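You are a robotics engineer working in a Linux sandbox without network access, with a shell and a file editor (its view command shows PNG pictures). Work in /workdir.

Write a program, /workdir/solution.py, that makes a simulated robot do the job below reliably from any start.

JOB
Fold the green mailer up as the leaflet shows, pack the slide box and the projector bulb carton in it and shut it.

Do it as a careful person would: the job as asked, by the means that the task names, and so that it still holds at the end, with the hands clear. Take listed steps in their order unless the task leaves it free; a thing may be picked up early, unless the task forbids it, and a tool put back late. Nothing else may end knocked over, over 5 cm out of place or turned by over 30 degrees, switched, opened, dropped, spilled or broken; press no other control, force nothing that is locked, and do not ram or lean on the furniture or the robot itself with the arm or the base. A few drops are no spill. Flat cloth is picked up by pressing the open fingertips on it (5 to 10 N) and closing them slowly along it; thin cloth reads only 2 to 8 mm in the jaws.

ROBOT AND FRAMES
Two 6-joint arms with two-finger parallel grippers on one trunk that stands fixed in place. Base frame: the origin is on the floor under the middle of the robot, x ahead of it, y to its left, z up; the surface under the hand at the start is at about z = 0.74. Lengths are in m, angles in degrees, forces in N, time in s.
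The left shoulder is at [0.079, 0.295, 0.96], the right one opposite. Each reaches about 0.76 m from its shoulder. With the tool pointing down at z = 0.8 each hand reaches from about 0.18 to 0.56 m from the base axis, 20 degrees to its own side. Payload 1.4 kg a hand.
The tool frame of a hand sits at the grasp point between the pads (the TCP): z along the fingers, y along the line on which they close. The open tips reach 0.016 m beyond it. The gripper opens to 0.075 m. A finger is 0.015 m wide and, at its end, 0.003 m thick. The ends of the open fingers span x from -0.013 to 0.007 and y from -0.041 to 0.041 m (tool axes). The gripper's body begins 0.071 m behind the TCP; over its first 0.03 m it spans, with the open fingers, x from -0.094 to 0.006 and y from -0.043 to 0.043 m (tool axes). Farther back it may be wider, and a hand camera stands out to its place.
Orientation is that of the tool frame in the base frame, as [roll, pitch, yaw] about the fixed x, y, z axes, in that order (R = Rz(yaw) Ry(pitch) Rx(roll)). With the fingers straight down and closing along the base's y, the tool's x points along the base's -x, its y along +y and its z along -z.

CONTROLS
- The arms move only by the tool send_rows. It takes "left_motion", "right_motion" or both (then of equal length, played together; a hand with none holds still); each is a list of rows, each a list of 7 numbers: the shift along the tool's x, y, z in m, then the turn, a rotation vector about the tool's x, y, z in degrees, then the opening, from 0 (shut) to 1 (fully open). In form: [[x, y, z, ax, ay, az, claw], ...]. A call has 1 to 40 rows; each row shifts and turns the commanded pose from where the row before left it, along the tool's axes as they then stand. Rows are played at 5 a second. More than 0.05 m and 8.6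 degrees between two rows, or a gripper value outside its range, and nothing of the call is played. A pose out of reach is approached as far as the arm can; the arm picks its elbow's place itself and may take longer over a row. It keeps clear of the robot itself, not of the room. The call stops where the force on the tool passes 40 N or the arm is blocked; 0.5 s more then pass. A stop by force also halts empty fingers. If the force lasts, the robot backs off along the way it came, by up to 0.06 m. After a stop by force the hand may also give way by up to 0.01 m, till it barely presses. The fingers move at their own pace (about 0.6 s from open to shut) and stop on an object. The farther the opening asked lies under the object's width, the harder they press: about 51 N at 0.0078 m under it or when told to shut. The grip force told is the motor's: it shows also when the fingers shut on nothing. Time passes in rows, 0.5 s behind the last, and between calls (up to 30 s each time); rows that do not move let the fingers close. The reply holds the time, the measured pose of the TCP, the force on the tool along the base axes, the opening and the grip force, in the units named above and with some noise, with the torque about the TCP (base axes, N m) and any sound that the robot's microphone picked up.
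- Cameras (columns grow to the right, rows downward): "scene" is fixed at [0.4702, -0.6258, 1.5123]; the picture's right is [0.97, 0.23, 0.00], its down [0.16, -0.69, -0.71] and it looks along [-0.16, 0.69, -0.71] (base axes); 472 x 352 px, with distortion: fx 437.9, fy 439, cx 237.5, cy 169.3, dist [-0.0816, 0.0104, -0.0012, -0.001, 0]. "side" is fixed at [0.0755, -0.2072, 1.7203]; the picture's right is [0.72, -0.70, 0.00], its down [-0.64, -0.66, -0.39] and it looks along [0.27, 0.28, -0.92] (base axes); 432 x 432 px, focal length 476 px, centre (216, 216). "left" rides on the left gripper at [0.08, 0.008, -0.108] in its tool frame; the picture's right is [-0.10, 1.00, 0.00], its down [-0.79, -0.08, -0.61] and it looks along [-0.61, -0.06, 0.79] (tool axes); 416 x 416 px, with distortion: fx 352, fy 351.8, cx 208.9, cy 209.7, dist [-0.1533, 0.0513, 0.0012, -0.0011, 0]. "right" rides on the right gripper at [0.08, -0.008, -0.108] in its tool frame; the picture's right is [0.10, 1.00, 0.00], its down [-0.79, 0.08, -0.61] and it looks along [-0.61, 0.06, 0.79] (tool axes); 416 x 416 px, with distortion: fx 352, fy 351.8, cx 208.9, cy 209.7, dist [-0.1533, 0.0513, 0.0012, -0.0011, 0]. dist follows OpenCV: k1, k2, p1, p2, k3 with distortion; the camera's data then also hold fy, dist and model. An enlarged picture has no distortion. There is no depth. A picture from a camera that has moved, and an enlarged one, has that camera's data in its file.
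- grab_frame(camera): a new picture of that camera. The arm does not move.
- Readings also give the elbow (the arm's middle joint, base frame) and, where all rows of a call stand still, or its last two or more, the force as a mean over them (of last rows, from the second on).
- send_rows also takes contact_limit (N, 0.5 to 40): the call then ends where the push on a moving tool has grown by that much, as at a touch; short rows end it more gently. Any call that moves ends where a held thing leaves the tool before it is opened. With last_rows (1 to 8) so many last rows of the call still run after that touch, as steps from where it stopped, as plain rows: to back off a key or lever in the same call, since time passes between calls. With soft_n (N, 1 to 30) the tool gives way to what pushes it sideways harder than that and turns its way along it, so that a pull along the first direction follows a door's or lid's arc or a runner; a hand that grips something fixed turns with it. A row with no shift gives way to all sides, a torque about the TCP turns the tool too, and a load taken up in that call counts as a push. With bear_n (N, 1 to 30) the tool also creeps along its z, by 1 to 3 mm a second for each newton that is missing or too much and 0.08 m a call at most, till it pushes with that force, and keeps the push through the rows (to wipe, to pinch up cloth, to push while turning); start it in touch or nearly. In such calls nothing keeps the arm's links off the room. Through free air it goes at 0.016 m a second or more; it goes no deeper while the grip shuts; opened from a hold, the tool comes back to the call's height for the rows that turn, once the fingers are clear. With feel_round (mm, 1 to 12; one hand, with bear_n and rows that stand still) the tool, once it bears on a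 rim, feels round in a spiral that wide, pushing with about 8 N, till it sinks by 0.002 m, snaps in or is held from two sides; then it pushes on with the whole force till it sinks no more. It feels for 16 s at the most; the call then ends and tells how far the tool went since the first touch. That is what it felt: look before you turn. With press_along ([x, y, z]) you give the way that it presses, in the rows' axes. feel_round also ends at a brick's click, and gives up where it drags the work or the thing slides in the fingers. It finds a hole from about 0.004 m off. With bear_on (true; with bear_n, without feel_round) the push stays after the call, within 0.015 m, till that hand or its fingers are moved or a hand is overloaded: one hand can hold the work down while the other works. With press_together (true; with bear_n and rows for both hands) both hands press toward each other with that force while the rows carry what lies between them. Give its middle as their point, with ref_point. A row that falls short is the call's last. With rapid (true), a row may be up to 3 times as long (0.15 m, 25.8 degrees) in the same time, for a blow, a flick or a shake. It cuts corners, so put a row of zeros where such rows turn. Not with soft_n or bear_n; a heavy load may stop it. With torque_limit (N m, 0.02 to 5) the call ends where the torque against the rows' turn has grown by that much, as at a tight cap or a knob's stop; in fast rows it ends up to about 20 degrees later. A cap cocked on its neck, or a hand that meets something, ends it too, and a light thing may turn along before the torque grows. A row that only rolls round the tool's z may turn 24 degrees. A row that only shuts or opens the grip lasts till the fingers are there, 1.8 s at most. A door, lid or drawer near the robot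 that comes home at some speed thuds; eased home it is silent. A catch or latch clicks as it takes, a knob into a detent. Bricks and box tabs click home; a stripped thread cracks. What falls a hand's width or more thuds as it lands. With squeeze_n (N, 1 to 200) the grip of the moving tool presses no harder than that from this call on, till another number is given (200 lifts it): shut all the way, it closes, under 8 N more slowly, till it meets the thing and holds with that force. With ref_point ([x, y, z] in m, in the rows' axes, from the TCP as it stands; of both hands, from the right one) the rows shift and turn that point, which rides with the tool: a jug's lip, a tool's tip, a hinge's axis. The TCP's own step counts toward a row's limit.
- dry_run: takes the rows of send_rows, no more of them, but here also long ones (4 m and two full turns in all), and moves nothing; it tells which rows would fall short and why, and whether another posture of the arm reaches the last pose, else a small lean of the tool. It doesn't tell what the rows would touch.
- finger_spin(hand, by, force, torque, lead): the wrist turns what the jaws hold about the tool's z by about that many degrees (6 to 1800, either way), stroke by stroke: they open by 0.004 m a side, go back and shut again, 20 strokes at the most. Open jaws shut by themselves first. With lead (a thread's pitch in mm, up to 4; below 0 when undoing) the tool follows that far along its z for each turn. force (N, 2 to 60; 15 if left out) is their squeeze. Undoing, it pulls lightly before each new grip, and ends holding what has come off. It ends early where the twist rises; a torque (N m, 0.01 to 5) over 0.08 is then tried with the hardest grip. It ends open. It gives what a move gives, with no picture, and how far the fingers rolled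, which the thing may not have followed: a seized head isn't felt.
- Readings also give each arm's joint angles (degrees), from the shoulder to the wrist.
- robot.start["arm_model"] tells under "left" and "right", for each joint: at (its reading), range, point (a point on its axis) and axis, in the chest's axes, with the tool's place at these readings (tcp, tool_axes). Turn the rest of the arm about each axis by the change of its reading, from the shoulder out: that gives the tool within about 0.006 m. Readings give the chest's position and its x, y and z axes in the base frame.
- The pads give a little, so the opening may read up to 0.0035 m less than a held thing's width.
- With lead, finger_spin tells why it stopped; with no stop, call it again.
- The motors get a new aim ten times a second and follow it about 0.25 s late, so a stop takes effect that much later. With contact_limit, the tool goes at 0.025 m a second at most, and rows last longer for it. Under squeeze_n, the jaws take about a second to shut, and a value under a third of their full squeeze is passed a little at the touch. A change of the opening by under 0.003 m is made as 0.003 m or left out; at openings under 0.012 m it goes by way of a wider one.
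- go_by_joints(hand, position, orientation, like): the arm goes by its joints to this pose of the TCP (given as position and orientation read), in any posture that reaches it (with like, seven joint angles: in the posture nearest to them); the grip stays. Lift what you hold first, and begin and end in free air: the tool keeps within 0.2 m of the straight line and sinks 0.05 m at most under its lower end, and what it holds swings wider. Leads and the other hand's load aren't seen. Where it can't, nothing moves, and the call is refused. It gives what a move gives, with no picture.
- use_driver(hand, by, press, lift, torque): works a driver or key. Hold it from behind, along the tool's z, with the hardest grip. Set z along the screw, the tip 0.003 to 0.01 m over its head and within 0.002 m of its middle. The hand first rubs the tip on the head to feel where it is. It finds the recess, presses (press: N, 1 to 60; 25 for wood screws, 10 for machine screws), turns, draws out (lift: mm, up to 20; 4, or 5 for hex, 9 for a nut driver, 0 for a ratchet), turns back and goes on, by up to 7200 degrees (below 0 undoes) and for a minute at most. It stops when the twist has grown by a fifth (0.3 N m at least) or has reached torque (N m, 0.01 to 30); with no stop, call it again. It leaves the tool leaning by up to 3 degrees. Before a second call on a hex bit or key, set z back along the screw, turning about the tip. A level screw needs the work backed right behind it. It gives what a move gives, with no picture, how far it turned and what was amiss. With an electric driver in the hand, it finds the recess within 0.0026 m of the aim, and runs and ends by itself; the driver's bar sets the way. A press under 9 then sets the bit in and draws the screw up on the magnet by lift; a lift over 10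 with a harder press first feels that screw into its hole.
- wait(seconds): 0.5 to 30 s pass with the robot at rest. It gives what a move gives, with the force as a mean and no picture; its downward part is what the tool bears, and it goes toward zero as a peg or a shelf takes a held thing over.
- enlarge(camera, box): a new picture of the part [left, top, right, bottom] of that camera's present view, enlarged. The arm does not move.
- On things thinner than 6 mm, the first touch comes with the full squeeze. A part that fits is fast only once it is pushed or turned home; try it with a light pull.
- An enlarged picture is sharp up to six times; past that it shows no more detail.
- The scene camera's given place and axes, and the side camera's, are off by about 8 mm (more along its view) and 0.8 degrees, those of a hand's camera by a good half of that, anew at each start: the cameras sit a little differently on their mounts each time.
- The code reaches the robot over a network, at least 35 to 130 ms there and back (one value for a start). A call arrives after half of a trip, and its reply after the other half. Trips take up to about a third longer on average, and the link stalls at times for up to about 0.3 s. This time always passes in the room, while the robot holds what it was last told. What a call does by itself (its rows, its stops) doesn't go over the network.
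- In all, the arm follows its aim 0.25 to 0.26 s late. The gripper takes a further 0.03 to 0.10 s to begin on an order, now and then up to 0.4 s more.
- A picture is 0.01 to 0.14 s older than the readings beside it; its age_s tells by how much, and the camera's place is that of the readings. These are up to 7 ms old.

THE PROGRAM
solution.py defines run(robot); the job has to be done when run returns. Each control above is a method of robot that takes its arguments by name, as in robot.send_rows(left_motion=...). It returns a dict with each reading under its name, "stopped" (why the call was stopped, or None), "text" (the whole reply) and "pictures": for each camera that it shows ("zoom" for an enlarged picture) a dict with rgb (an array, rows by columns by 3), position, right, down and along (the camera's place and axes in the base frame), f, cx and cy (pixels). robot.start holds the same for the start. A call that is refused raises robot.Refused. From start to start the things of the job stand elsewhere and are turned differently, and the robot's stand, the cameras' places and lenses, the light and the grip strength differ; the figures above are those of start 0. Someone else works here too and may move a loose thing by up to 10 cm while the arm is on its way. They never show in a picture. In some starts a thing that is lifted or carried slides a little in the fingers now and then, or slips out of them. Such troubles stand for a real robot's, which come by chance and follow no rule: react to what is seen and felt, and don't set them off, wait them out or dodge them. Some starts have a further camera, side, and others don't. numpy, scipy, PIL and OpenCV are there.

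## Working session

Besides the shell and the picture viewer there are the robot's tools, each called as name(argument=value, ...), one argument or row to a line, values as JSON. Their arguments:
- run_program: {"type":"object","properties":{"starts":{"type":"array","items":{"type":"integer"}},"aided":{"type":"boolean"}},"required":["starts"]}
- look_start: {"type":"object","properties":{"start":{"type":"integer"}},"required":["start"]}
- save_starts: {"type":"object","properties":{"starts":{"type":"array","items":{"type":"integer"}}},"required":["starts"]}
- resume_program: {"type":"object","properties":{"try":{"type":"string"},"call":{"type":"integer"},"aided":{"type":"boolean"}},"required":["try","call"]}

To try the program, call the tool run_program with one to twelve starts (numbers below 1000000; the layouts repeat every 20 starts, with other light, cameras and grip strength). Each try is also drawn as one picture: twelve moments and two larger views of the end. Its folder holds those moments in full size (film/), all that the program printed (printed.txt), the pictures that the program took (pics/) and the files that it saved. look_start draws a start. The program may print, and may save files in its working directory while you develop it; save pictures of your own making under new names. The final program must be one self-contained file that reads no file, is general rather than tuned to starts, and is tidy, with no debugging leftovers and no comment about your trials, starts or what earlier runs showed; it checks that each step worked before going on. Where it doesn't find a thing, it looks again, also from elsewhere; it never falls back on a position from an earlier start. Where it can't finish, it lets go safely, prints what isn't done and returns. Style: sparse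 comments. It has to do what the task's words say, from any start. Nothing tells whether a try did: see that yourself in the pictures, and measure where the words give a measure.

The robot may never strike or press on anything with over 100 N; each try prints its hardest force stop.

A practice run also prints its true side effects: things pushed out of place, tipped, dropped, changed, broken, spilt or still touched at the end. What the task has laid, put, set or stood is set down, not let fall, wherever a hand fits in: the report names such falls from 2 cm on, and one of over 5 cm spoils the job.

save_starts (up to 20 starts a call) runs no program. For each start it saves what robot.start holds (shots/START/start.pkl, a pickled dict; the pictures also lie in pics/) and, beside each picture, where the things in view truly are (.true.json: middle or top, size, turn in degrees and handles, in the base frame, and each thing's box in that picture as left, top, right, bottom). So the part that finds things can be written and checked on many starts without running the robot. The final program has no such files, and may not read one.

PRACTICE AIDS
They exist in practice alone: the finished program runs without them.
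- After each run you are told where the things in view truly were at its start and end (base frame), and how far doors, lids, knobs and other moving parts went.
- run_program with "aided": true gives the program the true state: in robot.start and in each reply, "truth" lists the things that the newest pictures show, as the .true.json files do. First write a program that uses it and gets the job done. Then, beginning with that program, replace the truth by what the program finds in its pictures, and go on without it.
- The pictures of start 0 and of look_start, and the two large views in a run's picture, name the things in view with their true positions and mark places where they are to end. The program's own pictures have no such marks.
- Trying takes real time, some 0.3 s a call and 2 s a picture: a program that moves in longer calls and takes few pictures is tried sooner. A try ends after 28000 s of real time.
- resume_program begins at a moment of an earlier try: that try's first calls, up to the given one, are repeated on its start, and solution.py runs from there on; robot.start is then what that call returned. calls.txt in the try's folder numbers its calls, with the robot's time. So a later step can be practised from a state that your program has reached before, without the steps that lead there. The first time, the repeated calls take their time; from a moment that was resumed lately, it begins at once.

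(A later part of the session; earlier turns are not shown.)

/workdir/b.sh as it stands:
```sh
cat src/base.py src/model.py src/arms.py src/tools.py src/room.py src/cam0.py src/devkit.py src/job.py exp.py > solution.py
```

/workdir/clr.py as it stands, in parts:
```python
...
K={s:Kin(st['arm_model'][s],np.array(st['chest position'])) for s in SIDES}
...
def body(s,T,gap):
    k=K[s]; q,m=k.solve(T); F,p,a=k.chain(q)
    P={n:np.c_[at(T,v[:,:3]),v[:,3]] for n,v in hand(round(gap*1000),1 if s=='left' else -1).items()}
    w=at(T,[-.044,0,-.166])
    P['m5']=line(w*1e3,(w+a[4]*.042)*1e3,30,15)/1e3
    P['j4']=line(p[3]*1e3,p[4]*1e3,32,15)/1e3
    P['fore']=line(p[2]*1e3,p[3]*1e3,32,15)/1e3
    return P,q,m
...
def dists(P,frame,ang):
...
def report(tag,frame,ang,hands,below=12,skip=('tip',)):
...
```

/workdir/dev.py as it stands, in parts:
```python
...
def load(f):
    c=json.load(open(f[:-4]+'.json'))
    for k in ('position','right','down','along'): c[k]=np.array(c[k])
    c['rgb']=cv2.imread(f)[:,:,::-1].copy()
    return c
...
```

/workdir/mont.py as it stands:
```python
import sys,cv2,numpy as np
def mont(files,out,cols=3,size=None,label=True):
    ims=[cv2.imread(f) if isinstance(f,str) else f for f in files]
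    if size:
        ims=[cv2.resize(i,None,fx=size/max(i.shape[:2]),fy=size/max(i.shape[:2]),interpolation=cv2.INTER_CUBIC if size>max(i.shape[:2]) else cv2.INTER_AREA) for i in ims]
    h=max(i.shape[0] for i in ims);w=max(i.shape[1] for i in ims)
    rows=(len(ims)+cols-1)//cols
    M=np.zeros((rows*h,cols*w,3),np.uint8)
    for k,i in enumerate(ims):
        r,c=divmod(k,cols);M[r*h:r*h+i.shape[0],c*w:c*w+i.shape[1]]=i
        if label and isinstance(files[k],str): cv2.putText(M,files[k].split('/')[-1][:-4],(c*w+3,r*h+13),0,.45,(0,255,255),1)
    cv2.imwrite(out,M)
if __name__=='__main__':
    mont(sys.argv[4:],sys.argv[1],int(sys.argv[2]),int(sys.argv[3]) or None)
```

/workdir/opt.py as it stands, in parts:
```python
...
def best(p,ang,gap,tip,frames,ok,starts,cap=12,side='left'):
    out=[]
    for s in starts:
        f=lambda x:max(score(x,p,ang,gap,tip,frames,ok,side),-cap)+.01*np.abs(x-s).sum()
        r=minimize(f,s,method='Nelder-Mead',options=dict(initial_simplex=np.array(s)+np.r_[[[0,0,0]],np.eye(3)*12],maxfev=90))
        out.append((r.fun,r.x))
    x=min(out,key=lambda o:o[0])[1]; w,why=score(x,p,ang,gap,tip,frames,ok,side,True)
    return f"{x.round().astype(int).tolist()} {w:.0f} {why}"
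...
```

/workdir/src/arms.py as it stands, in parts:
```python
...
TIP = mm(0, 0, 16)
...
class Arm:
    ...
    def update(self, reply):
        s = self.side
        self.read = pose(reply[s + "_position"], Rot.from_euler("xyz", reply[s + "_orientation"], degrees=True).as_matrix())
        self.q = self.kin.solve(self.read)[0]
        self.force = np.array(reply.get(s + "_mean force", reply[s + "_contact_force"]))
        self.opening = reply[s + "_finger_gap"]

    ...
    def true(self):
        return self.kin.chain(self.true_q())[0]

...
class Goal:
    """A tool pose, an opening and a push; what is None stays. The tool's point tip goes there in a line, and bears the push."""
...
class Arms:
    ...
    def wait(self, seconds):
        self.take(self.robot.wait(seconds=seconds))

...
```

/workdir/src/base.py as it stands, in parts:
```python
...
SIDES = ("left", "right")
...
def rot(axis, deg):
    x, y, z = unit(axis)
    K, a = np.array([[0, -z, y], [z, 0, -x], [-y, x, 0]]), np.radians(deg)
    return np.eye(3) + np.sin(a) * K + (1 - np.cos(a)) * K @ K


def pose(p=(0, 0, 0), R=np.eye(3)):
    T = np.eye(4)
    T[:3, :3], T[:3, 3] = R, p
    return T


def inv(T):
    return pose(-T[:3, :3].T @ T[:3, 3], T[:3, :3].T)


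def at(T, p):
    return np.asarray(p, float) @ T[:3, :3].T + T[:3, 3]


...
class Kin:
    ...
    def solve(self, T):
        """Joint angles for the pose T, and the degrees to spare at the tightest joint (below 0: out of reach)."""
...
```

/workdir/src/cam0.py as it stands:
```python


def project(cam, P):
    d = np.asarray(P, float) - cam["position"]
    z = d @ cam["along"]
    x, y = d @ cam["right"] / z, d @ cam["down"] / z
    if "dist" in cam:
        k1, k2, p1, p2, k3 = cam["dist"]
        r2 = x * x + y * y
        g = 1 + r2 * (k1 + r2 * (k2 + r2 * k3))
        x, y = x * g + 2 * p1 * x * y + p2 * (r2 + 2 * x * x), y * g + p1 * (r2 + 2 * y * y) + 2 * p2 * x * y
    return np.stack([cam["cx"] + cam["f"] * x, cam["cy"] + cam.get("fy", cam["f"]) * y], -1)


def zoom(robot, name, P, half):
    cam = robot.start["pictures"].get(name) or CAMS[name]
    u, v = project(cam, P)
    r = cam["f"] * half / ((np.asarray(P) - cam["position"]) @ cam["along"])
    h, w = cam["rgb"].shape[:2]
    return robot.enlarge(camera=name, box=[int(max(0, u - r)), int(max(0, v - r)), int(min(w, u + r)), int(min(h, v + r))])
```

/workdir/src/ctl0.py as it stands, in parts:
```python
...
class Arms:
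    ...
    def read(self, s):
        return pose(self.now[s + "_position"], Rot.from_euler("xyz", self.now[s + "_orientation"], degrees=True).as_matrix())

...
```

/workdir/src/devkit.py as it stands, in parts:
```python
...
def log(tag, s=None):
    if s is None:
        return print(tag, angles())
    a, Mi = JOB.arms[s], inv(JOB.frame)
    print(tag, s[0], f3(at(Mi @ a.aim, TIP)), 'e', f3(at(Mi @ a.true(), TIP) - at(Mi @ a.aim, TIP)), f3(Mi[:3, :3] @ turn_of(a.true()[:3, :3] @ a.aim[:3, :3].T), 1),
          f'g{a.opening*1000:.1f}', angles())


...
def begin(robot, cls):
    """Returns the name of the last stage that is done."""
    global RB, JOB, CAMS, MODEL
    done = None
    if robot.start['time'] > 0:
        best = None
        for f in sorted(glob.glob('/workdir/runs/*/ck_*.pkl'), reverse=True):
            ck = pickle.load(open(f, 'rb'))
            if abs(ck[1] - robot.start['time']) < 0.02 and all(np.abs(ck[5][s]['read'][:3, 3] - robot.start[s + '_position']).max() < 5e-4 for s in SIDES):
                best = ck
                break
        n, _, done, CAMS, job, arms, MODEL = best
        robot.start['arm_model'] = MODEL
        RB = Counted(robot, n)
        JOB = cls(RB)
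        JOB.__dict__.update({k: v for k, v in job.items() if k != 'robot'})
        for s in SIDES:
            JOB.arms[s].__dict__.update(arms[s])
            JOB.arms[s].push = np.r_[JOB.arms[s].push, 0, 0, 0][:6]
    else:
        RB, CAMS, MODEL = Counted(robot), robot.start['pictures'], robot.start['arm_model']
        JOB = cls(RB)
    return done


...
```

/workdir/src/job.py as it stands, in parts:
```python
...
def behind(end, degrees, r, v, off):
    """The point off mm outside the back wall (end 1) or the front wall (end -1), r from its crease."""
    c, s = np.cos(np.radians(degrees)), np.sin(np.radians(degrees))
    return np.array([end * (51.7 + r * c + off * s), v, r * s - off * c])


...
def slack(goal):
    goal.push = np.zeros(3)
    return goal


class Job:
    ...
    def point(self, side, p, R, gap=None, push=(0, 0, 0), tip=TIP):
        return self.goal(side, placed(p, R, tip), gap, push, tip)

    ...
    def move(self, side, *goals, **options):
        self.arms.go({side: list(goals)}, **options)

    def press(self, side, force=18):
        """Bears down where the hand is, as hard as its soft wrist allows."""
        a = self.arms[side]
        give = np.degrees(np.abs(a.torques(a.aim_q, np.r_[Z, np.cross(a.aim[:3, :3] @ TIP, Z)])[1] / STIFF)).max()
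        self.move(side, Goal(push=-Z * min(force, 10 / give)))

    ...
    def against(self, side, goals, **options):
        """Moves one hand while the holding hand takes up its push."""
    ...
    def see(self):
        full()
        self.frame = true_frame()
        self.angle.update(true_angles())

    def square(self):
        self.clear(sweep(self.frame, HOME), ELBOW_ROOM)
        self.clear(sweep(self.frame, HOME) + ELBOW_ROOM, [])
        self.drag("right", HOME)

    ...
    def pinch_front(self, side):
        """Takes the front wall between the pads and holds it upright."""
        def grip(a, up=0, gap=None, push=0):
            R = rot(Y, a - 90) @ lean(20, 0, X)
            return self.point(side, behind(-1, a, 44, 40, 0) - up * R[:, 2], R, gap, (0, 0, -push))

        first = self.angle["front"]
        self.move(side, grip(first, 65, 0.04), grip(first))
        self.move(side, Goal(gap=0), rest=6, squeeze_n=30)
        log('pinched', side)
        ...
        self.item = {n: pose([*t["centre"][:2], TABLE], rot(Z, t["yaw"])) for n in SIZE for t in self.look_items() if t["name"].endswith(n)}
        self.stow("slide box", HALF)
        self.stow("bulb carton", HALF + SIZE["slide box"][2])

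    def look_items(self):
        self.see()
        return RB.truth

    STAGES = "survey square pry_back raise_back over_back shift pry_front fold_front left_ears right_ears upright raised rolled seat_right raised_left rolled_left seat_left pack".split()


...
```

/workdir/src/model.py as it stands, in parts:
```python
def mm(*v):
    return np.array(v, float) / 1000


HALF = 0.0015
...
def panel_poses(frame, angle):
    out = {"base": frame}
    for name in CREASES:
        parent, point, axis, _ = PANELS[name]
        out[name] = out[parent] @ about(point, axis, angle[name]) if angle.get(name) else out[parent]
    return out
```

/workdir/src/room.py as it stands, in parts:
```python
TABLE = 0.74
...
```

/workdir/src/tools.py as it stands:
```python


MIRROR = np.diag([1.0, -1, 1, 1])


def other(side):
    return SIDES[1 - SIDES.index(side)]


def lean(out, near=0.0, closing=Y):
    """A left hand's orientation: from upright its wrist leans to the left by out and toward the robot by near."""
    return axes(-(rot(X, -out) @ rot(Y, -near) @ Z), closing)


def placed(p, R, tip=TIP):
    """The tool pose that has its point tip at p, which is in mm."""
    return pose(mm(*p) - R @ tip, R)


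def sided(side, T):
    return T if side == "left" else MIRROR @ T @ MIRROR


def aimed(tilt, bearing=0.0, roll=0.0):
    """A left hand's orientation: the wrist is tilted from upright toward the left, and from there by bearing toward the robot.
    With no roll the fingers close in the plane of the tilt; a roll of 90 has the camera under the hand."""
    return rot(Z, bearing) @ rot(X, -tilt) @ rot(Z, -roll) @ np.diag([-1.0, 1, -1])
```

```bash
cd /workdir; cat > d12.py <<'E'
exec(open('/workdir/opt.py').read())
def score(par,p,ang,gap,tip,frames,ok,side='left',full=False):
    R=aimed(*par); worst=1e9; why=None
    for i,M in enumerate(frames):
        T=M@sided(side,placed(p,R,tip))
        if i==0:
            P,q,m=body(side,T,gap); d=dists(P,M,ang)
            for (a,b),v in d.items():
                if a=='tip' and b in ok: continue
                if a in('finger',) and b in ok: v+=ok[b]
                if v<worst: worst,why=v,(a,b)
        else: q,m=K[side].solve(T)
        if m<worst: worst,why=m,('ik',i,q.round().astype(int).tolist())
    return (worst,why) if full else -worst
FR=[pose([x,y,.7415],rot(Z,a)) for x,y,a in ((.40,-.01,0),(.42,-.04,8),(.42,-.04,-8),(.38,.03,8),(.38,.03,-8))]
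E={'back':89.5,'front':89.5}
for s in SIDES: E.update({f'{s} {n}':90 for n in ('back ear','front ear','outer','top','inner')})
if __name__=='__main__':
  print('wing')
  for st in ([55,0,0],[55,0,-70]):
    for th in (-15,0,30,60,90,120,150,170):
        a=dict(E); a.update({'left wing':max(th,0),'tuck':100})
        T=panel_poses(np.eye(4),{**a,'left wing':th})['left wing']
        p=1000*at(T,mm(116.7+44,72+44,-5))
        print(th,p.round(),best(p,a,0,TIP,FR,{'left wing':7},[np.array(st)+[0,np.interp(th,(0,170),(-15,40)),0]]))
  print('tuck')
  for st in ([55,0,0],[55,0,-70]):
    for th in (-15,0,30,60,90,120,150,170):
        a=dict(E); a.update({'tuck':max(th,0)})
        T=panel_poses(np.eye(4),{**a,'tuck':th})['tuck']
        p=1000*at(T,mm(216.5+42,48,-5))
        print(th,p.round(),best(p,a,0,TIP,FR,{'tuck':7},[np.array(st)+[np.interp(th,(0,170),(0,25)),np.interp(th,(0,170),(-15,40)),0]]))
E
time python3 d12.py
```

```text
wing
-15 [ 69. 113. 109.] [55, -2, 0] 12 ('ik', 2, [11, 72, 35, 72, 35, 1])
0 [ 58. 116. 109.] [55, -6, -4] 5 ('finger', 'left wing')
30 [ 35. 113. 109.] [62, -7, -20] 11 ('finger', 'left wing')
60 [ 17.  98. 109.] [55, 4, 0] 13 ('finger', 'left wing')
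90 [  9.  77. 109.] [55, 14, 0] 15 ('finger', 'left wing')
120 [ 12.  54. 109.] [55, 24, 0] 14 ('finger', 'left wing')
150 [ 26.  36. 109.] [69, 39, 0] 12 ('finger', 'left wing')
170 [ 40.  30. 109.] [70, 51, -19] 8 ('finger', 'tuck')
-15 [ 69. 113. 109.] [55, -7, -70] 12 ('ik', 2, [8, 73, 40, 76, 36, 58])
0 [ 58. 116. 109.] [55, -13, -100] 7 ('ik', 2, [8, 71, 46, 81, 37, 78])
30 [ 35. 113. 109.] [61, -11, -99] 11 ('finger', 'left wing')
60 [ 17.  98. 109.] [56, 3, -70] 12 ('ik', 1, [11, 32, 124, -6, 39, 106])
90 [  9.  77. 109.] [55, 5, -64] 12 ('ik', 1, [15, 31, 125, -10, 43, 106])
120 [ 12.  54. 109.] [55, 8, -56] 12 ('ik', 1, [18, 32, 124, -15, 48, 106])
150 [ 26.  36. 109.] [53, 15, -51] 8 ('finger', 'tuck')
170 [ 40.  30. 109.] [48, 23, -53] -0 ('finger', 'lid')
tuck
-15 [ 69.  48. 204.] [55, 2, 0] 13 ('ik', 2, [18, 60, 36, 67, 37, 20])
0 [ 59.  48. 207.] [37, 27, -34] 5 ('finger', 'tuck')
30 [ 37.  48. 204.] [48, -4, 21] 9 ('ik', 2, [21, 59, 33, 78, 42, -7])
60 [ 19.  48. 190.] [39, 4, 0] 12 ('finger', 'tuck')
90 [ 11.  48. 170.] [55, 14, 0] 12 ('finger', 'tuck')
120 [ 14.  48. 148.] [62, 24, 33] 12 ('finger', 'tuck')
150 [ 28.  48. 131.] [70, 63, 0] 12 ('finger', 'tuck')
170 [ 41.  48. 124.] [75, 92, 8] 10 ('tip', 'lid')
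-15 [ 69.  48. 204.] [55, -6, -70] 12 ('ik', 2, [16, 63, 39, 76, 35, 73])
0 [ 59.  48. 207.] [60, -11, -89] 6 ('finger', 'tuck')
30 [ 37.  48. 204.] [32, -6, -78] 11 ('finger', 'tuck')
60 [ 19.  48. 190.] [28, 3, -67] 12 ('finger', 'tuck')
90 [ 11.  48. 170.] [28, 13, -51] 12 ('finger', 'tuck')
120 [ 14.  48. 148.] [23, 29, -37] 12 ('finger', 'tuck')
150 [ 28.  48. 131.] [57, 60, -4] 12 ('finger', 'tuck')
170 [ 41.  48. 124.] [75, 87, 19] 9 ('tip', 'lid')
real	0m12.195s
user	0m12.226s
sys	0m0.080s
```

```bash
cd /workdir; cat > d13.py <<'E'
exec(open('/workdir/d12.py').read().split("if __name__")[0])
M=pose([.38,-.01,.7415])
def P(side,p,R,tip=TIP): return M@sided(side,placed(p,R,tip))
def tuck(side,th):
    T=panel_poses(np.eye(4),{**E,'tuck':th})['tuck']
    R=aimed(*(np.interp(th,(0,30,90,120,150,170),k) for k in ((50,50,52,60,68,75),(-8,-4,14,28,62,88))))
    return P(side,1000*at(T,mm(216.5+42,44,-5)),R)
def wing(side,th):
    T=panel_poses(np.eye(4),{**E,'left wing':th})['left wing']
    R=aimed(*(np.interp(th,(0,30,90,120,150,170),k) for k in ((58,58,58,60,69,72),(-12,-7,14,24,40,54),(-5,-15,0,0,-5,-15))))
    return P(side,1000*at(T,mm(116.7+44,72+42,-5)),R)
for tilt in (50,60):
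  print(tilt)
  H=(P('right',(52.5,61,124),aimed(tilt,0,-90)),0.003)
  for th in (-20,0,30,90,120,150,170):
    report(f'tuck {th}',M,{**E,'tuck':max(0,th)},{'left':(tuck('left',th),0),'right':H},8)
for th in (-20,0,30,90,120,150,170):
    report(f'wing {th}',M,{**E,'tuck':100,'left wing':max(0,th)},{'left':(wing('left',th),0),'right':H},8)
H=(P('left',(-52,40,44),lean(20,0,X)),0.003)
for th in (-20,0,30,90,120,150,170):
    report(f'wing2 {th}',M,{**E,'tuck':100,'left wing':100,'right wing':max(0,th)},{'right':(wing('right',th),0),'left':H},8)
E
python3 d13.py
```

```text
50
tuck -20 | l q[16, 46, 60, 64, 41, 13] sp24  | r q[9, 34, 109, 27, 41, 104] sp14 finger/Rwing:-0 finger/lid:-0 | LR tip/tip:126
tuck 0 | l q[17, 42, 66, 62, 41, 14] sp26 finger/tuck:-2 | r q[9, 34, 109, 27, 41, 104] sp14 finger/Rwing:-0 finger/lid:-0 | LR tip/tip:127
tuck 30 | l q[18, 33, 82, 50, 42, 21] sp38 finger/tuck:1 | r q[9, 34, 109, 27, 41, 104] sp14 finger/Rwing:-0 finger/lid:-0 | LR tip/tip:126
tuck 90 | l q[19, 17, 117, 11, 49, 46] sp47 finger/tuck:6 | r q[9, 34, 109, 27, 41, 104] sp14 finger/Rwing:-0 finger/lid:-0 | LR tip/tip:115
tuck 120 | l q[20, 15, 136, -24, 54, 65] sp39 finger/tuck:0 | r q[9, 34, 109, 27, 41, 104] sp14 finger/Rwing:-0 finger/lid:-0 | LR tip/tip:108
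tuck 150 | l q[34, 21, 154, -63, 96, 92] sp21 finger/tuck:5 | r q[9, 34, 109, 27, 41, 104] sp14 finger/Rwing:-0 finger/lid:-0 finger/tuck:5 | LR tip/tip:99
tuck 170 | l q[49, 31, 149, -69, 135, 106] sp12  | r q[9, 34, 109, 27, 41, 104] sp14 finger/tuck:-3 finger/Rwing:-0 finger/lid:-0 | LR tip/tip:96
60
tuck -20 | l q[16, 46, 60, 64, 41, 13] sp24  | r q[8, 38, 111, 18, 31, 105] sp13 finger/Rwing:-0 finger/lid:-0 | LR tip/tip:126
tuck 0 | l q[17, 42, 66, 62, 41, 14] sp26 finger/tuck:-2 | r q[8, 38, 111, 18, 31, 105] sp13 finger/Rwing:-0 finger/lid:-0 | LR tip/tip:128
tuck 30 | l q[18, 33, 82, 50, 42, 21] sp38 finger/tuck:1 | r q[8, 38, 111, 18, 31, 105] sp13 finger/Rwing:-0 finger/lid:-0 | LR tip/tip:126
tuck 90 | l q[19, 17, 117, 11, 49, 46] sp47 finger/tuck:6 | r q[8, 38, 111, 18, 31, 105] sp13 finger/Rwing:-0 finger/lid:-0 | LR tip/tip:116
tuck 120 | l q[20, 15, 136, -24, 54, 65] sp39 finger/tuck:0 | r q[8, 38, 111, 18, 31, 105] sp13 finger/Rwing:-0 finger/lid:-0 | LR tip/tip:108
tuck 150 | l q[34, 21, 154, -63, 96, 92] sp21 finger/tuck:5 | r q[8, 38, 111, 18, 31, 105] sp13 finger/Rwing:-0 finger/lid:-0 finger/tuck:8 | LR tip/tip:100
tuck 170 | l q[49, 31, 149, -69, 135, 106] sp12  | r q[8, 38, 111, 18, 31, 105] sp13 finger/tuck:-2 finger/Rwing:-0 finger/lid:-0 | LR tip/tip:97
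wing -20 | l q[7, 58, 66, 65, 32, -5] sp23  | r q[8, 38, 111, 18, 31, 105] sp13 finger/Rwing:-0 finger/lid:-0 | LR tip/tip:168
wing 0 | l q[7, 54, 72, 62, 32, -5] sp26 finger/Lwing:-0 | r q[8, 38, 111, 18, 31, 105] sp13 finger/Rwing:-0 finger/lid:-0 | LR tip/tip:171
wing 30 | l q[6, 45, 90, 46, 32, 13] sp30 finger/Lwing:4 | r q[8, 38, 111, 18, 31, 105] sp13 finger/Rwing:-0 finger/lid:-0 | LR tip/tip:169
wing 90 | l q[12, 26, 127, -8, 40, 43] sp38  | r q[8, 38, 111, 18, 31, 105] sp13 finger/Rwing:-0 finger/lid:-0 | LR tip/tip:140
wing 120 | l q[17, 24, 136, -29, 49, 60] sp39  | r q[8, 38, 111, 18, 31, 105] sp13 finger/Rwing:-0 finger/lid:-0 | LR tip/tip:119
wing 150 | l q[23, 32, 147, -65, 64, 84] sp23 finger/Lwing:6 | r q[8, 38, 111, 18, 31, 105] sp13 finger/Rwing:-0 finger/lid:-0 | LR tip/tip:97
wing 170 | l q[30, 37, 150, -79, 84, 103] sp9 finger/Lwing:5 | r q[8, 38, 111, 18, 31, 105] sp13 finger/Rwing:-0 finger/lid:-0 | LR tip/tip:87
wing2 -20 | r q[4, 59, 64, 69, 33, -9] sp19  | l q[43, 28, 112, 26, 75, -45] sp62 finger/front:-0 rail/tuck:2 rail/Lwing:4 | LR rail/tip:123
wing2 0 | r q[4, 55, 71, 67, 33, -10] sp21 finger/Rwing:-0 | l q[43, 28, 112, 26, 75, -45] sp62 finger/front:-0 rail/tuck:2 rail/Lwing:4 | LR rail/tip:118
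wing2 30 | r q[3, 46, 89, 51, 32, 8] sp30 finger/Rwing:4 | l q[43, 28, 112, 26, 75, -45] sp62 finger/front:-0 rail/tuck:2 rail/Lwing:4 | LR rail/tip:104
wing2 90 | r q[9, 25, 127, -4, 39, 38] sp37  | l q[43, 28, 112, 26, 75, -45] sp62 finger/front:-0 rail/tuck:2 rail/Lwing:4 | LR rail/tip:67
wing2 120 | r q[13, 23, 137, -26, 46, 57] sp38  | l q[43, 28, 112, 26, 75, -45] sp62 finger/front:-0 rail/tuck:2 rail/Lwing:4 | LR rail/finger:51
wing2 150 | r q[19, 31, 148, -65, 61, 83] sp23 finger/Rwing:6 | l q[43, 28, 112, 26, 75, -45] sp62 finger/front:-0 rail/tuck:2 rail/Lwing:4 | LR rail/finger:43
wing2 170 | r q[26, 37, 152, -81, 81, 102] sp7 finger/Rwing:5 | l q[43, 28, 112, 26, 75, -45] sp62 finger/front:-0 rail/tuck:2 rail/Lwing:4 | LR rail/cam:7
```

```bash
cd /workdir; python3 - <<'E'
s=open('src/job.py').read()
s=s.replace("    STAGES =",'''    def carry(self, side, target):
        """Slides the box, held by its front wall, to the target."""
        a = self.arms[side]
        self.move(side, Goal(target @ inv(self.frame) @ a.true(), push=-3 * Z), step=0.012, turn=3, rest=2)
        self.press(side, 6)
        self.see()
        self.held = (side, a.true(), self.frame, a.push[:3])

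    def let_go(self, side, back=0.07):
        a = self.arms[side]
        self.move(side, Goal(gap=0.02, push=0 * Z), rest=2, squeeze_n=200)
        self.move(side, Goal(a.aim @ pose(-back * Z)))

    def pinch_lid(self, side):
        R = aimed(52, 0, -90)
        self.move(side, self.point(side, (-10, 190, 170), aimed(40, 10, -45), 0.03), *[self.point(side, (53, 61, 124) - d * R[:, 2], R) for d in (85, 0)])
        self.move(side, Goal(gap=0), rest=6, squeeze_n=30)
        self.press(side, 3)
        self.held = (side, self.arms[side].true(), self.frame, self.arms[side].push[:3])
        self.see()
        log('lid pinched', side)

    def overfold(self, side, name, spot, table, asked):
        """Bends a flap of the lid far over with a fingertip at that spot of the blank, so that it springs back to about square."""
        def finger(a, shift=(0, 0, 0)):
            T = panel_poses(np.eye(4), {"back": 89.5, name: a})[name]
            R = aimed(*(np.interp(a, (0, 30, 90, 120, 150, 170), k) for k in table))
            return self.point(side, 1000 * at(T, mm(*spot, -5)) + shift, R, 0, np.interp(a, (-10, 10, 50, 80), (0, 2.5, 2.5, 2)) * T[:3, 2])

        self.move(side, finger(-15, (-60, 110, 30)), finger(-15, (0, 60, 20)), finger(-15))
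        self.against(side, [finger(a) for a in np.linspace(-10, 50, 7)])
        self.see()
        log('bending', side)
        self.against(side, [finger(a) for a in np.linspace(60, asked, 13)])
        self.see()
        log('over', side)
        self.arms.wait(2)
        self.against(side, [slack(finger(a)) for a in np.linspace(asked, 70, 11)[1:]] + [slack(finger(65, (-10, 80, 30)))])
        self.see()
        log('rest')

    def wing(self, side):
        self.overfold(side, "left wing", (116.7 + 40, 72 + 40), ((58, 58, 58, 58, 62, 64), (-12, -7, 14, 24, 42, 58), (-5, -15, 0, 0, -5, -12)), 175)

    def station(self):
        self.pinch_front("right")
        self.carry("right", pose([0.385, -0.01, TABLE + HALF]))
        self.let_go("right")

    def tuck(self):
        self.pinch_lid("right")
        self.overfold("left", "tuck", (216.5 + 42, 44), ((50, 50, 45, 42, 40, 40), (-8, -4, 14, 35, 58, 70), (0, 0, 20, 60, 120, 150)), 175)

    def wing1(self):
        self.wing("left")
        self.let_go("right", 0.09)

    def wing2(self):
        self.pinch_front("left")
        self.wing("right")
        self.let_go("left")

    STAGES =''').replace('seat_left pack".split()','seat_left pack station tuck wing1 wing2".split()')
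s=s.replace('''        def grip(a, up=0, gap=None, push=0):
            R = rot(Y, a - 90) @ lean(20, 0, X)
            return self.point(side, behind(-1, a, 44, 40, 0) - up * R[:, 2], R, gap, (0, 0, -push))

        first = self.angle["front"]
        self.move(side, grip(first, 65, 0.04), grip(first))
''','''        def grip(a, up=0, gap=None, push=0, back=0):
            R = rot(Y, a - 90 - back) @ lean(20, 0, X)
            return self.point(side, behind(-1, a, 44, 40, 0) - up * R[:, 2], R, gap, (0, 0, -push))

        first = self.angle["front"]
        back = np.clip(first - 72, 0, 17)
        self.move(side, grip(first, 65, 0.04, back=back), grip(first, back=back), grip(first, back=back / 6))
''')
open('src/job.py','w').write(s)
s=open('d13.py').read()
s=s.replace("((50,50,52,60,68,75),(-8,-4,14,28,62,88))","((50, 50, 45, 42, 40, 40), (-8, -4, 14, 35, 58, 70), (0, 0, 20, 60, 120, 150))").replace("((58,58,58,60,69,72),(-12,-7,14,24,40,54),(-5,-15,0,0,-5,-15))","((58, 58, 58, 58, 62, 64), (-12, -7, 14, 24, 42, 58), (-5, -15, 0, 0, -5, -12))").replace("116.7+44,72+42","116.7+40,72+40").replace("(50,60)","(52,)")
open('d13.py','w').write(s)
E
python3 d13.py | cut -c1-200 | sed 's/| r q\[9.*| LR/ LR/'; sh b.sh
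```

```text
52
tuck -20 | l q[16, 46, 60, 64, 41, 13] sp24   LR tip/tip:126
tuck 0 | l q[17, 42, 66, 62, 41, 14] sp26 finger/tuck:-2  LR tip/tip:127
tuck 30 | l q[18, 33, 82, 50, 42, 21] sp38 finger/tuck:1  LR tip/tip:126
tuck 90 | l q[22, 18, 109, 23, 55, 26] sp53 finger/tuck:6  LR tip/tip:114
tuck 120 | l q[31, 12, 118, 11, 74, 11] sp57   LR tip/tip:107
tuck 150 | l q[42, 14, 118, 8, 97, -22] sp57   LR finger/tip:95
tuck 170 | l q[47, 19, 115, 8, 107, -39] sp60 finger/tuck:7  LR finger/finger:79
wing -20 | l q[7, 58, 66, 64, 32, -4] sp24   LR tip/tip:166
wing 0 | l q[7, 55, 72, 61, 32, -5] sp27 finger/Lwing:-0  LR tip/tip:169
wing 30 | l q[6, 46, 90, 45, 32, 14] sp30 finger/Lwing:4  LR tip/tip:167
wing 90 | l q[12, 27, 126, -8, 40, 43] sp38   LR tip/tip:140
wing 120 | l q[17, 24, 134, -25, 50, 58] sp41 finger/Lwing:8  LR tip/tip:119
wing 150 | l q[24, 26, 145, -50, 69, 83] sp30 finger/Lwing:6  LR tip/tip:98
wing 170 | l q[32, 28, 149, -61, 90, 102] sp16 finger/tuck:4 finger/Lwing:5  LR tip/tip:89
wing2 -20 | r q[5, 59, 65, 68, 33, -9] sp20  | l q[43, 28, 112, 26, 75, -45] sp62 finger/front:-0 rail/tuck:2 rail/Lwing:4 | LR rail/tip:122
wing2 0 | r q[4, 55, 71, 66, 33, -9] sp22 finger/Rwing:-0 | l q[43, 28, 112, 26, 75, -45] sp62 finger/front:-0 rail/tuck:2 rail/Lwing:4 | LR rail/tip:118
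wing2 30 | r q[4, 47, 89, 50, 32, 9] sp30 finger/Rwing:4 | l q[43, 28, 112, 26, 75, -45] sp62 finger/front:-0 rail/tuck:2 rail/Lwing:4 | LR rail/tip:105
wing2 90  LR finger/tip:70
wing2 120 | r q[13, 23, 135, -23, 48, 55] sp40 finger/Rwing:8 | l q[43, 28, 112, 26, 75, -45] sp62 finger/front:-0 rail/tuck:2 rail/Lwing:4 | LR rail/finger:55
wing2 150 | r q[20, 25, 147, -50, 66, 81] sp28 finger/Rwing:6 | l q[43, 28, 112, 26, 75, -45] sp62 finger/front:-0 rail/tuck:2 rail/Lwing:4 | LR rail/cam:38
wing2 170 | r q[29, 28, 151, -63, 87, 100] sp18 finger/tuck:4 finger/Rwing:5 | l q[43, 28, 112, 26, 75, -45] sp62 finger/front:-0 rail/tuck:2 rail/Lwing:4 | LR rail/cam:-4
```

```bash
cd /workdir; python3 - <<'E'
s=open('src/job.py').read()
s=s.replace("@ lean(20, 0, X)\n            return self.point(side, behind(-1, a, 44, 40, 0)","@ lean(24, 0, X)\n            return self.point(side, behind(-1, a, 44, 48, 0)")
s=s.replace("(-12, -7, 14, 24, 42, 58), (-5, -15, 0, 0, -5, -12)","(-12, -7, 14, 24, 42, 54), (-5, -15, 0, 0, 0, 0)")
open('src/job.py','w').write(s)
E
sh b.sh
```

```text
(no output)
```

resume_program(
  try="107_start18",
  call=439,
  aided=true,
)

```text
start 18: the program crashed; ended at 540 s after 0 calls; force stops 0; side effects: none; picture: runs/108_start18/film.png
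truly, at the start (base frame, m): green mailer middle [0.336, -0.103, 0.741], turned -91.0 degrees; slide box middle [0.49, 0.253, 0.749], turned -8.0 degrees; green mailer inside top [0.34, -0.103, 0.743], turned -91.0 degrees; projector bulb carton middle [0.543, -0.367, 0.749], turned -74.0 degrees; pump strainer middle [0.375, 0.65, 0.904], turned -90.0 degrees; pump housing middle [0.384, 0.642, 0.869], turned -90.0 degrees; pump gasket middle [0.375, 0.65, 0.841], turned -90.0 degrees; scrap tray middle [0.45, 0.415, 0.754], turned -90.0 degrees; worn impeller middle [0.27, 0.46, 0.753], turned -90.0 degrees; pump motor middle [0.375, 0.65, 0.828], turned -90.0 degrees; knurled panel nut middle [0.26, -0.551, 0.755], turned -90.0 degrees; knurled panel nut middle [0.26, -0.609, 0.755], turned -90.0 degrees; cartridge fuse middle [0.321, -0.58, 0.761], turned -90.0 degrees; cartridge fuse middle [0.369, -0.58, 0.761], turned -90.0 degrees; fuse parts board middle [0.35, -0.58, 0.752], turned -90.0 degrees; main plug middle [0.44, -0.58, 0.772], turned -90.0 degrees
truly, at the end (base frame, m): green mailer middle [0.412, -0.024, 0.741], turned -94.0 degrees; slide box middle [0.416, -0.027, 0.752], turned -94.0 degrees; green mailer inside top [0.416, -0.025, 0.743], turned -94.0 degrees; projector bulb carton middle [0.416, -0.031, 0.771], turned 87.0 degrees; green mailer right lid wing middle [0.46, -0.123, 0.856], turned to -0.0 degrees (shut 90.0, open 0.0); green mailer right wall top middle [0.407, -0.105, 0.806], turned to 93.7 degrees (shut 90.0, open 0.0); green mailer right outer wall middle [0.407, -0.108, 0.774], turned to 89.6 degrees (shut 90.0, open 0.0); green mailer left lid wing middle [0.472, 0.068, 0.856], turned to -1.0 degrees (shut 90.0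, open 0.0); green mailer right inner wall middle [0.408, -0.101, 0.774], turned to 85.7 degrees (shut 90.0, open 0.0); green mailer right back ear middle [0.436, -0.106, 0.773], turned to 89.4 degrees (shut 90.0, open 0.0); green mailer left wall top middle [0.417, 0.056, 0.806], turned to 94.9 degrees (shut 90.0, open 0.0); green mailer left outer wall middle [0.417, 0.059, 0.774], turned to 89.6 degrees (shut 90.0, open 0.0); green mailer left front ear middle [0.388, 0.057, 0.773], turned to 89.5 degrees (shut 90.0, open 0.0); green mailer left inner wall middle [0.417, 0.052, 0.774], turned to 84.5 degrees (shut 90.0, open 0.0); green mailer lid middle [0.466, -0.028, 0.856], turned to -0.8 degrees (shut 90.0, open 0.0); green mailer front wall middle [0.36, -0.021, 0.774], turned to 89.3 degrees (shut 90.0, open 0.0)
truly, parts that move: green mailer left lid wing turns from 90 (shut) to 0 (open) degrees: -1 at the start, -1 to -1 on the way, -1 at the end; green mailer left wall top turns from 90 (shut) to 0 (open) degrees: 95 at the start, 94.9 to 95 on the way, 94.9 at the end; green mailer right lid wing turns from 90 (shut) to 0 (open) degrees: 0.1 at the start, -0 to 0.1 on the way, -0 at the end; green mailer right wall top turns from 90 (shut) to 0 (open) degrees: 93.8 at the start, 93.7 to 93.8 on the way, 93.7 at the end; green mailer left outer wall turns from 90 (shut) to 0 (open) degrees: 89.6 at the start, 89.6 to 89.6 on the way, 89.6 at the end; green mailer left inner wall turns from 90 (shut) to 0 (open) degrees: 84.4 at the start, 84.4 to 84.5 on the way, 84.5 at the end; green mailer right outer wall turns from 90 (shut) to 0 (open) degrees: 89.6 at the start, 89.6 to 89.6 on the way, 89.6 at the end; green mailer right inner wall turns from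 90 (shut) to 0 (open) degrees: 85.6 at the start, 85.6 to 85.7 on the way, 85.7 at the end
Traceback (most recent call last):
  File "solution.py", line 1072, in run
    done = begin(robot, Job)
  File "solution.py", line 488, in begin
    n, _, done, CAMS, job, arms, MODEL = best
    ^^^^^^^^^^^^^^^^^^^^^^^^^^^^^^^^^^
TypeError: cannot unpack non-iterable NoneType object
```

```bash
cd /workdir; python3 - <<'E'
s=open('src/devkit.py').read()
a=s.index("        best = None\n"); b=s.index("        n, _, done, CAMS")
s=s[:a]+'''        cks = [pickle.load(open(f, 'rb')) for f in sorted(glob.glob('/workdir/runs/*/ck_*.pkl'), reverse=True)[:150]]
        best = min(cks, key=lambda ck: abs(ck[1] - robot.start['time']) + 300 * sum(np.abs(ck[5][s]['read'][:3, 3] - robot.start[s + '_position']).max() for s in SIDES))
        print('resuming', best[2], best[0], best[1] - robot.start['time'])
'''+s[b:]
open('src/devkit.py','w').write(s)
E
sh b.sh
```

```text
(no output)
```

resume_program(
  try="107_start18",
  call=439,
  aided=true,
)

```text
start 18: the program ran to its end; ended at 617 s after 69 calls; force stops 0; side effects: ml box front is still touched; picture: runs/109_start18/film.png
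truly, at the start (base frame, m): green mailer middle [0.336, -0.103, 0.741], turned -91.0 degrees; slide box middle [0.49, 0.253, 0.749], turned -8.0 degrees; green mailer inside top [0.34, -0.103, 0.743], turned -91.0 degrees; projector bulb carton middle [0.543, -0.367, 0.749], turned -74.0 degrees; pump strainer middle [0.375, 0.65, 0.904], turned -90.0 degrees; pump housing middle [0.384, 0.642, 0.869], turned -90.0 degrees; pump gasket middle [0.375, 0.65, 0.841], turned -90.0 degrees; scrap tray middle [0.45, 0.415, 0.754], turned -90.0 degrees; worn impeller middle [0.27, 0.46, 0.753], turned -90.0 degrees; pump motor middle [0.375, 0.65, 0.828], turned -90.0 degrees; knurled panel nut middle [0.26, -0.551, 0.755], turned -90.0 degrees; knurled panel nut middle [0.26, -0.609, 0.755], turned -90.0 degrees; cartridge fuse middle [0.321, -0.58, 0.761], turned -90.0 degrees; cartridge fuse middle [0.369, -0.58, 0.761], turned -90.0 degrees; fuse parts board middle [0.35, -0.58, 0.752], turned -90.0 degrees; main plug middle [0.44, -0.58, 0.772], turned -90.0 degrees
truly, at the end (base frame, m): green mailer middle [0.354, -0.054, 0.742], turned -49.0 degrees; slide box middle [0.357, -0.04, 0.754], turned -61.0 degrees; green mailer inside top [0.357, -0.052, 0.744], turned -49.0 degrees; projector bulb carton middle [0.36, -0.043, 0.773], turned 118.0 degrees; green mailer left front ear middle [0.28, -0.013, 0.773], turned to 89.4 degrees (shut 90.0, open 0.0); green mailer front wall middle [0.314, -0.088, 0.774], turned to 89.2 degrees (shut 90.0, open 0.0); green mailer left wall top middle [0.301, 0.006, 0.807], turned to 94.6 degrees (shut 90.0, open 0.0); green mailer left inner wall middle [0.304, 0.003, 0.775], turned to 84.7 degrees (shut 90.0, open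 0.0); green mailer left outer wall middle [0.3, 0.009, 0.775], turned to 89.6 degrees (shut 90.0, open 0.0); green mailer left back ear middle [0.324, 0.025, 0.774], turned to 89.5 degrees (shut 90.0, open 0.0); green mailer right lid wing middle [0.445, -0.1, 0.858], turned to 25.0 degrees (shut 90.0, open 0.0); green mailer back wall middle [0.393, -0.021, 0.776], turned to 90.0 degrees (shut 90.0, open 0.0); green mailer left lid wing middle [0.324, 0.045, 0.858], turned to 19.0 degrees (shut 90.0, open 0.0); green mailer lid middle [0.392, -0.022, 0.858], turned to 0.2 degrees (shut 90.0, open 0.0); green mailer right inner wall middle [0.404, -0.113, 0.775], turned to 86.1 degrees (shut 90.0, open 0.0); green mailer right wall top middle [0.406, -0.116, 0.807], turned to 93.3 degrees (shut 90.0, open 0.0)
truly, parts that move: green mailer right lid wing turns from 90 (shut) to 0 (open) degrees: -0 at the start, -0 to 42.7 on the way, 25 at the end; green mailer right wall top turns from 90 (shut) to 0 (open) degrees: 93.7 at the start, 93.3 to 93.7 on the way, 93.3 at the end; green mailer right outer wall turns from 90 (shut) to 0 (open) degrees: 89.6 at the start, 89.6 to 89.6 on the way, 89.6 at the end; green mailer left lid wing turns from 90 (shut) to 0 (open) degrees: -1 at the start, -1 to 38.4 on the way, 19 at the end; green mailer right inner wall turns from 90 (shut) to 0 (open) degrees: 85.7 at the start, 85.7 to 86.1 on the way, 86.1 at the end; green mailer left wall top turns from 90 (shut) to 0 (open) degrees: 94.9 at the start, 94.6 to 94.9 on the way, 94.6 at the end; green mailer left outer wall turns from 90 (shut) to 0 (open) degrees: 89.6 at the start, 89.6 to 89.6 on the way, 89.6 at the end; green mailer left front ear turns from 90 (shut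) to 0 (open) degrees: 89.5 at the start, 89.4 to 89.5 on the way, 89.4 at the end
resuming pack 439 0.0
pinched r [-52 -48 44] e [-1 -0 -0] [0 0 0] g2.7 ba=89 fr=89 Lfrea=89 Lin=84 Lliwi=-1 Lou=90 Lto=95 li=-1 Rin=86 Rou=90 Rto=94 | [0.414, -0.024, 0.743] y-3 t2
upright r [-55 -47 44] e [3 0 0] [-0 -1 0] g2.7 ba=89 fr=89 Lbaea=89 Lfrea=89 Lin=84 Lliwi=-1 Lou=90 Lto=95 li=-1 Rin=86 Rou=90 Rto=94 | [0.414, -0.025, 0.742] y-3 t0
== station done at call 455, t=555
lid pinched r [52 -61 124] e [-1 -0 -2] [-0 0 -0] g2.4 ba=90 fr=89 Lfrea=90 Lin=84 Lliwi=-1 Lou=90 Lto=95 Rin=86 Rou=90 Rto=93 | [0.395, -0.011, 0.741] y-1 t0
bending l [35 45 196] e [11 3 -3] [1 -3 1] g0.0 ba=90 fr=89 Lbaea=90 Lin=85 Lliwi=-1 Lto=95 li=2 Rbaea=90 Rin=86 Rliwi=7 Rou=90 Rto=93 tu=10 | [0.389, -0.015, 0.741] y5 t0
over l [48 43 123] e [17 -8 30] [-3 -5 1] g0.0 ba=91 Lin=85 Lliwi=-1 Lou=90 Lto=95 li=1 Rbaea=90 Rin=86 Rliwi=7 Rou=90 Rto=93 tu=64 | [0.386, -0.015, 0.741] y6 t0
rest ba=90 fr=89 Lin=85 Lliwi=-1 Lto=95 Rbaea=90 Rin=86 Rliwi=3 Rou=90 Rto=93 tu=34 | [0.384, -0.008, 0.741] y2 t0
== tuck done at call 480, t=587
bending l [51 103 105] e [1 -3 5] [-1 -1 -0] g0.0 Lfrea=90 Lin=85 Lliwi=12 Lou=90 Lto=95 li=-1 Rbaea=90 Rin=86 Rliwi=14 Rou=90 Rto=93 tu=34 | [0.375, -0.017, 0.741] y11 t0
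over l [78 31 105] e [18 9 6] [-1 -2 4] g0.0 ba=90 Lfrea=90 Lin=85 Lliwi=38 Lou=90 Lto=95 Rbaea=90 Rin=86 Rliwi=32 Rou=90 Rto=93 tu=34 | [0.358, -0.04, 0.742] y28 t0
rest ba=90 fr=90 Lbaea=90 Lin=85 Lliwi=19 Lou=90 Lto=95 Rbaea=90 Rin=86 Rliwi=42 Rou=90 Rto=93 tu=34 | [0.355, -0.055, 0.742] y42 t0
== wing1 done at call 500, t=607
pinched l [-52 48 44] e [-2 1 3] [-0 0 -0] g2.7 ba=90 fr=89 Lbaea=90 Lin=85 Lliwi=19 Lou=90 Lto=95 Rin=86 Rliwi=25 Rto=93 tu=34 | [0.354, -0.054, 0.744] y40 t2
upright l [-53 46 44] e [-3 -1 2] [-0 -1 -0] g2.7 ba=90 fr=89 Lbaea=90 Lfrea=89 Lin=85 Lliwi=19 Lou=90 Lto=95 Rin=86 Rliwi=25 Rto=93 tu=34 | [0.354, -0.054, 0.742] y41 t1
~3 ~7 ~11 ~15 TROUBLE the right hand cannot reach [ 0.478 -0.195  0.905] ([-5. 68. 42. 96. 32.  7.])
end ba=90 fr=89 Lbaea=90 Lfrea=89 Lin=85 Lliwi=19 Lou=90 Lto=95 Rin=86 Rliwi=25 Rto=93 | [0.354, -0.054, 0.742] y41 t1
```

```bash
cd /workdir; ls runs/109_start18/pics | tail -52 | head -32 | tr '\n' ' '; d=runs/109_start18/pics; python3 mont.py v/a.png 4 400 $(ls $d/*.png | tail -45 | head -20 | tail -12)
```

```text
522_zoom.json 522_zoom.png 524_side.json 524_side.png 525_left.json 525_left.png 526_right.json 526_right.png 527_zoom.json 527_zoom.png 530_side.json 530_side.png 531_left.json 531_left.png 532_right.json 532_right.png 533_zoom.json 533_zoom.png 537_side.json 537_side.png 538_left.json 538_left.png 539_right.json 539_right.png 540_zoom.json 540_zoom.png 542_side.json 542_side.png 543_left.json 543_left.png 544_right.json 544_right.png 
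```

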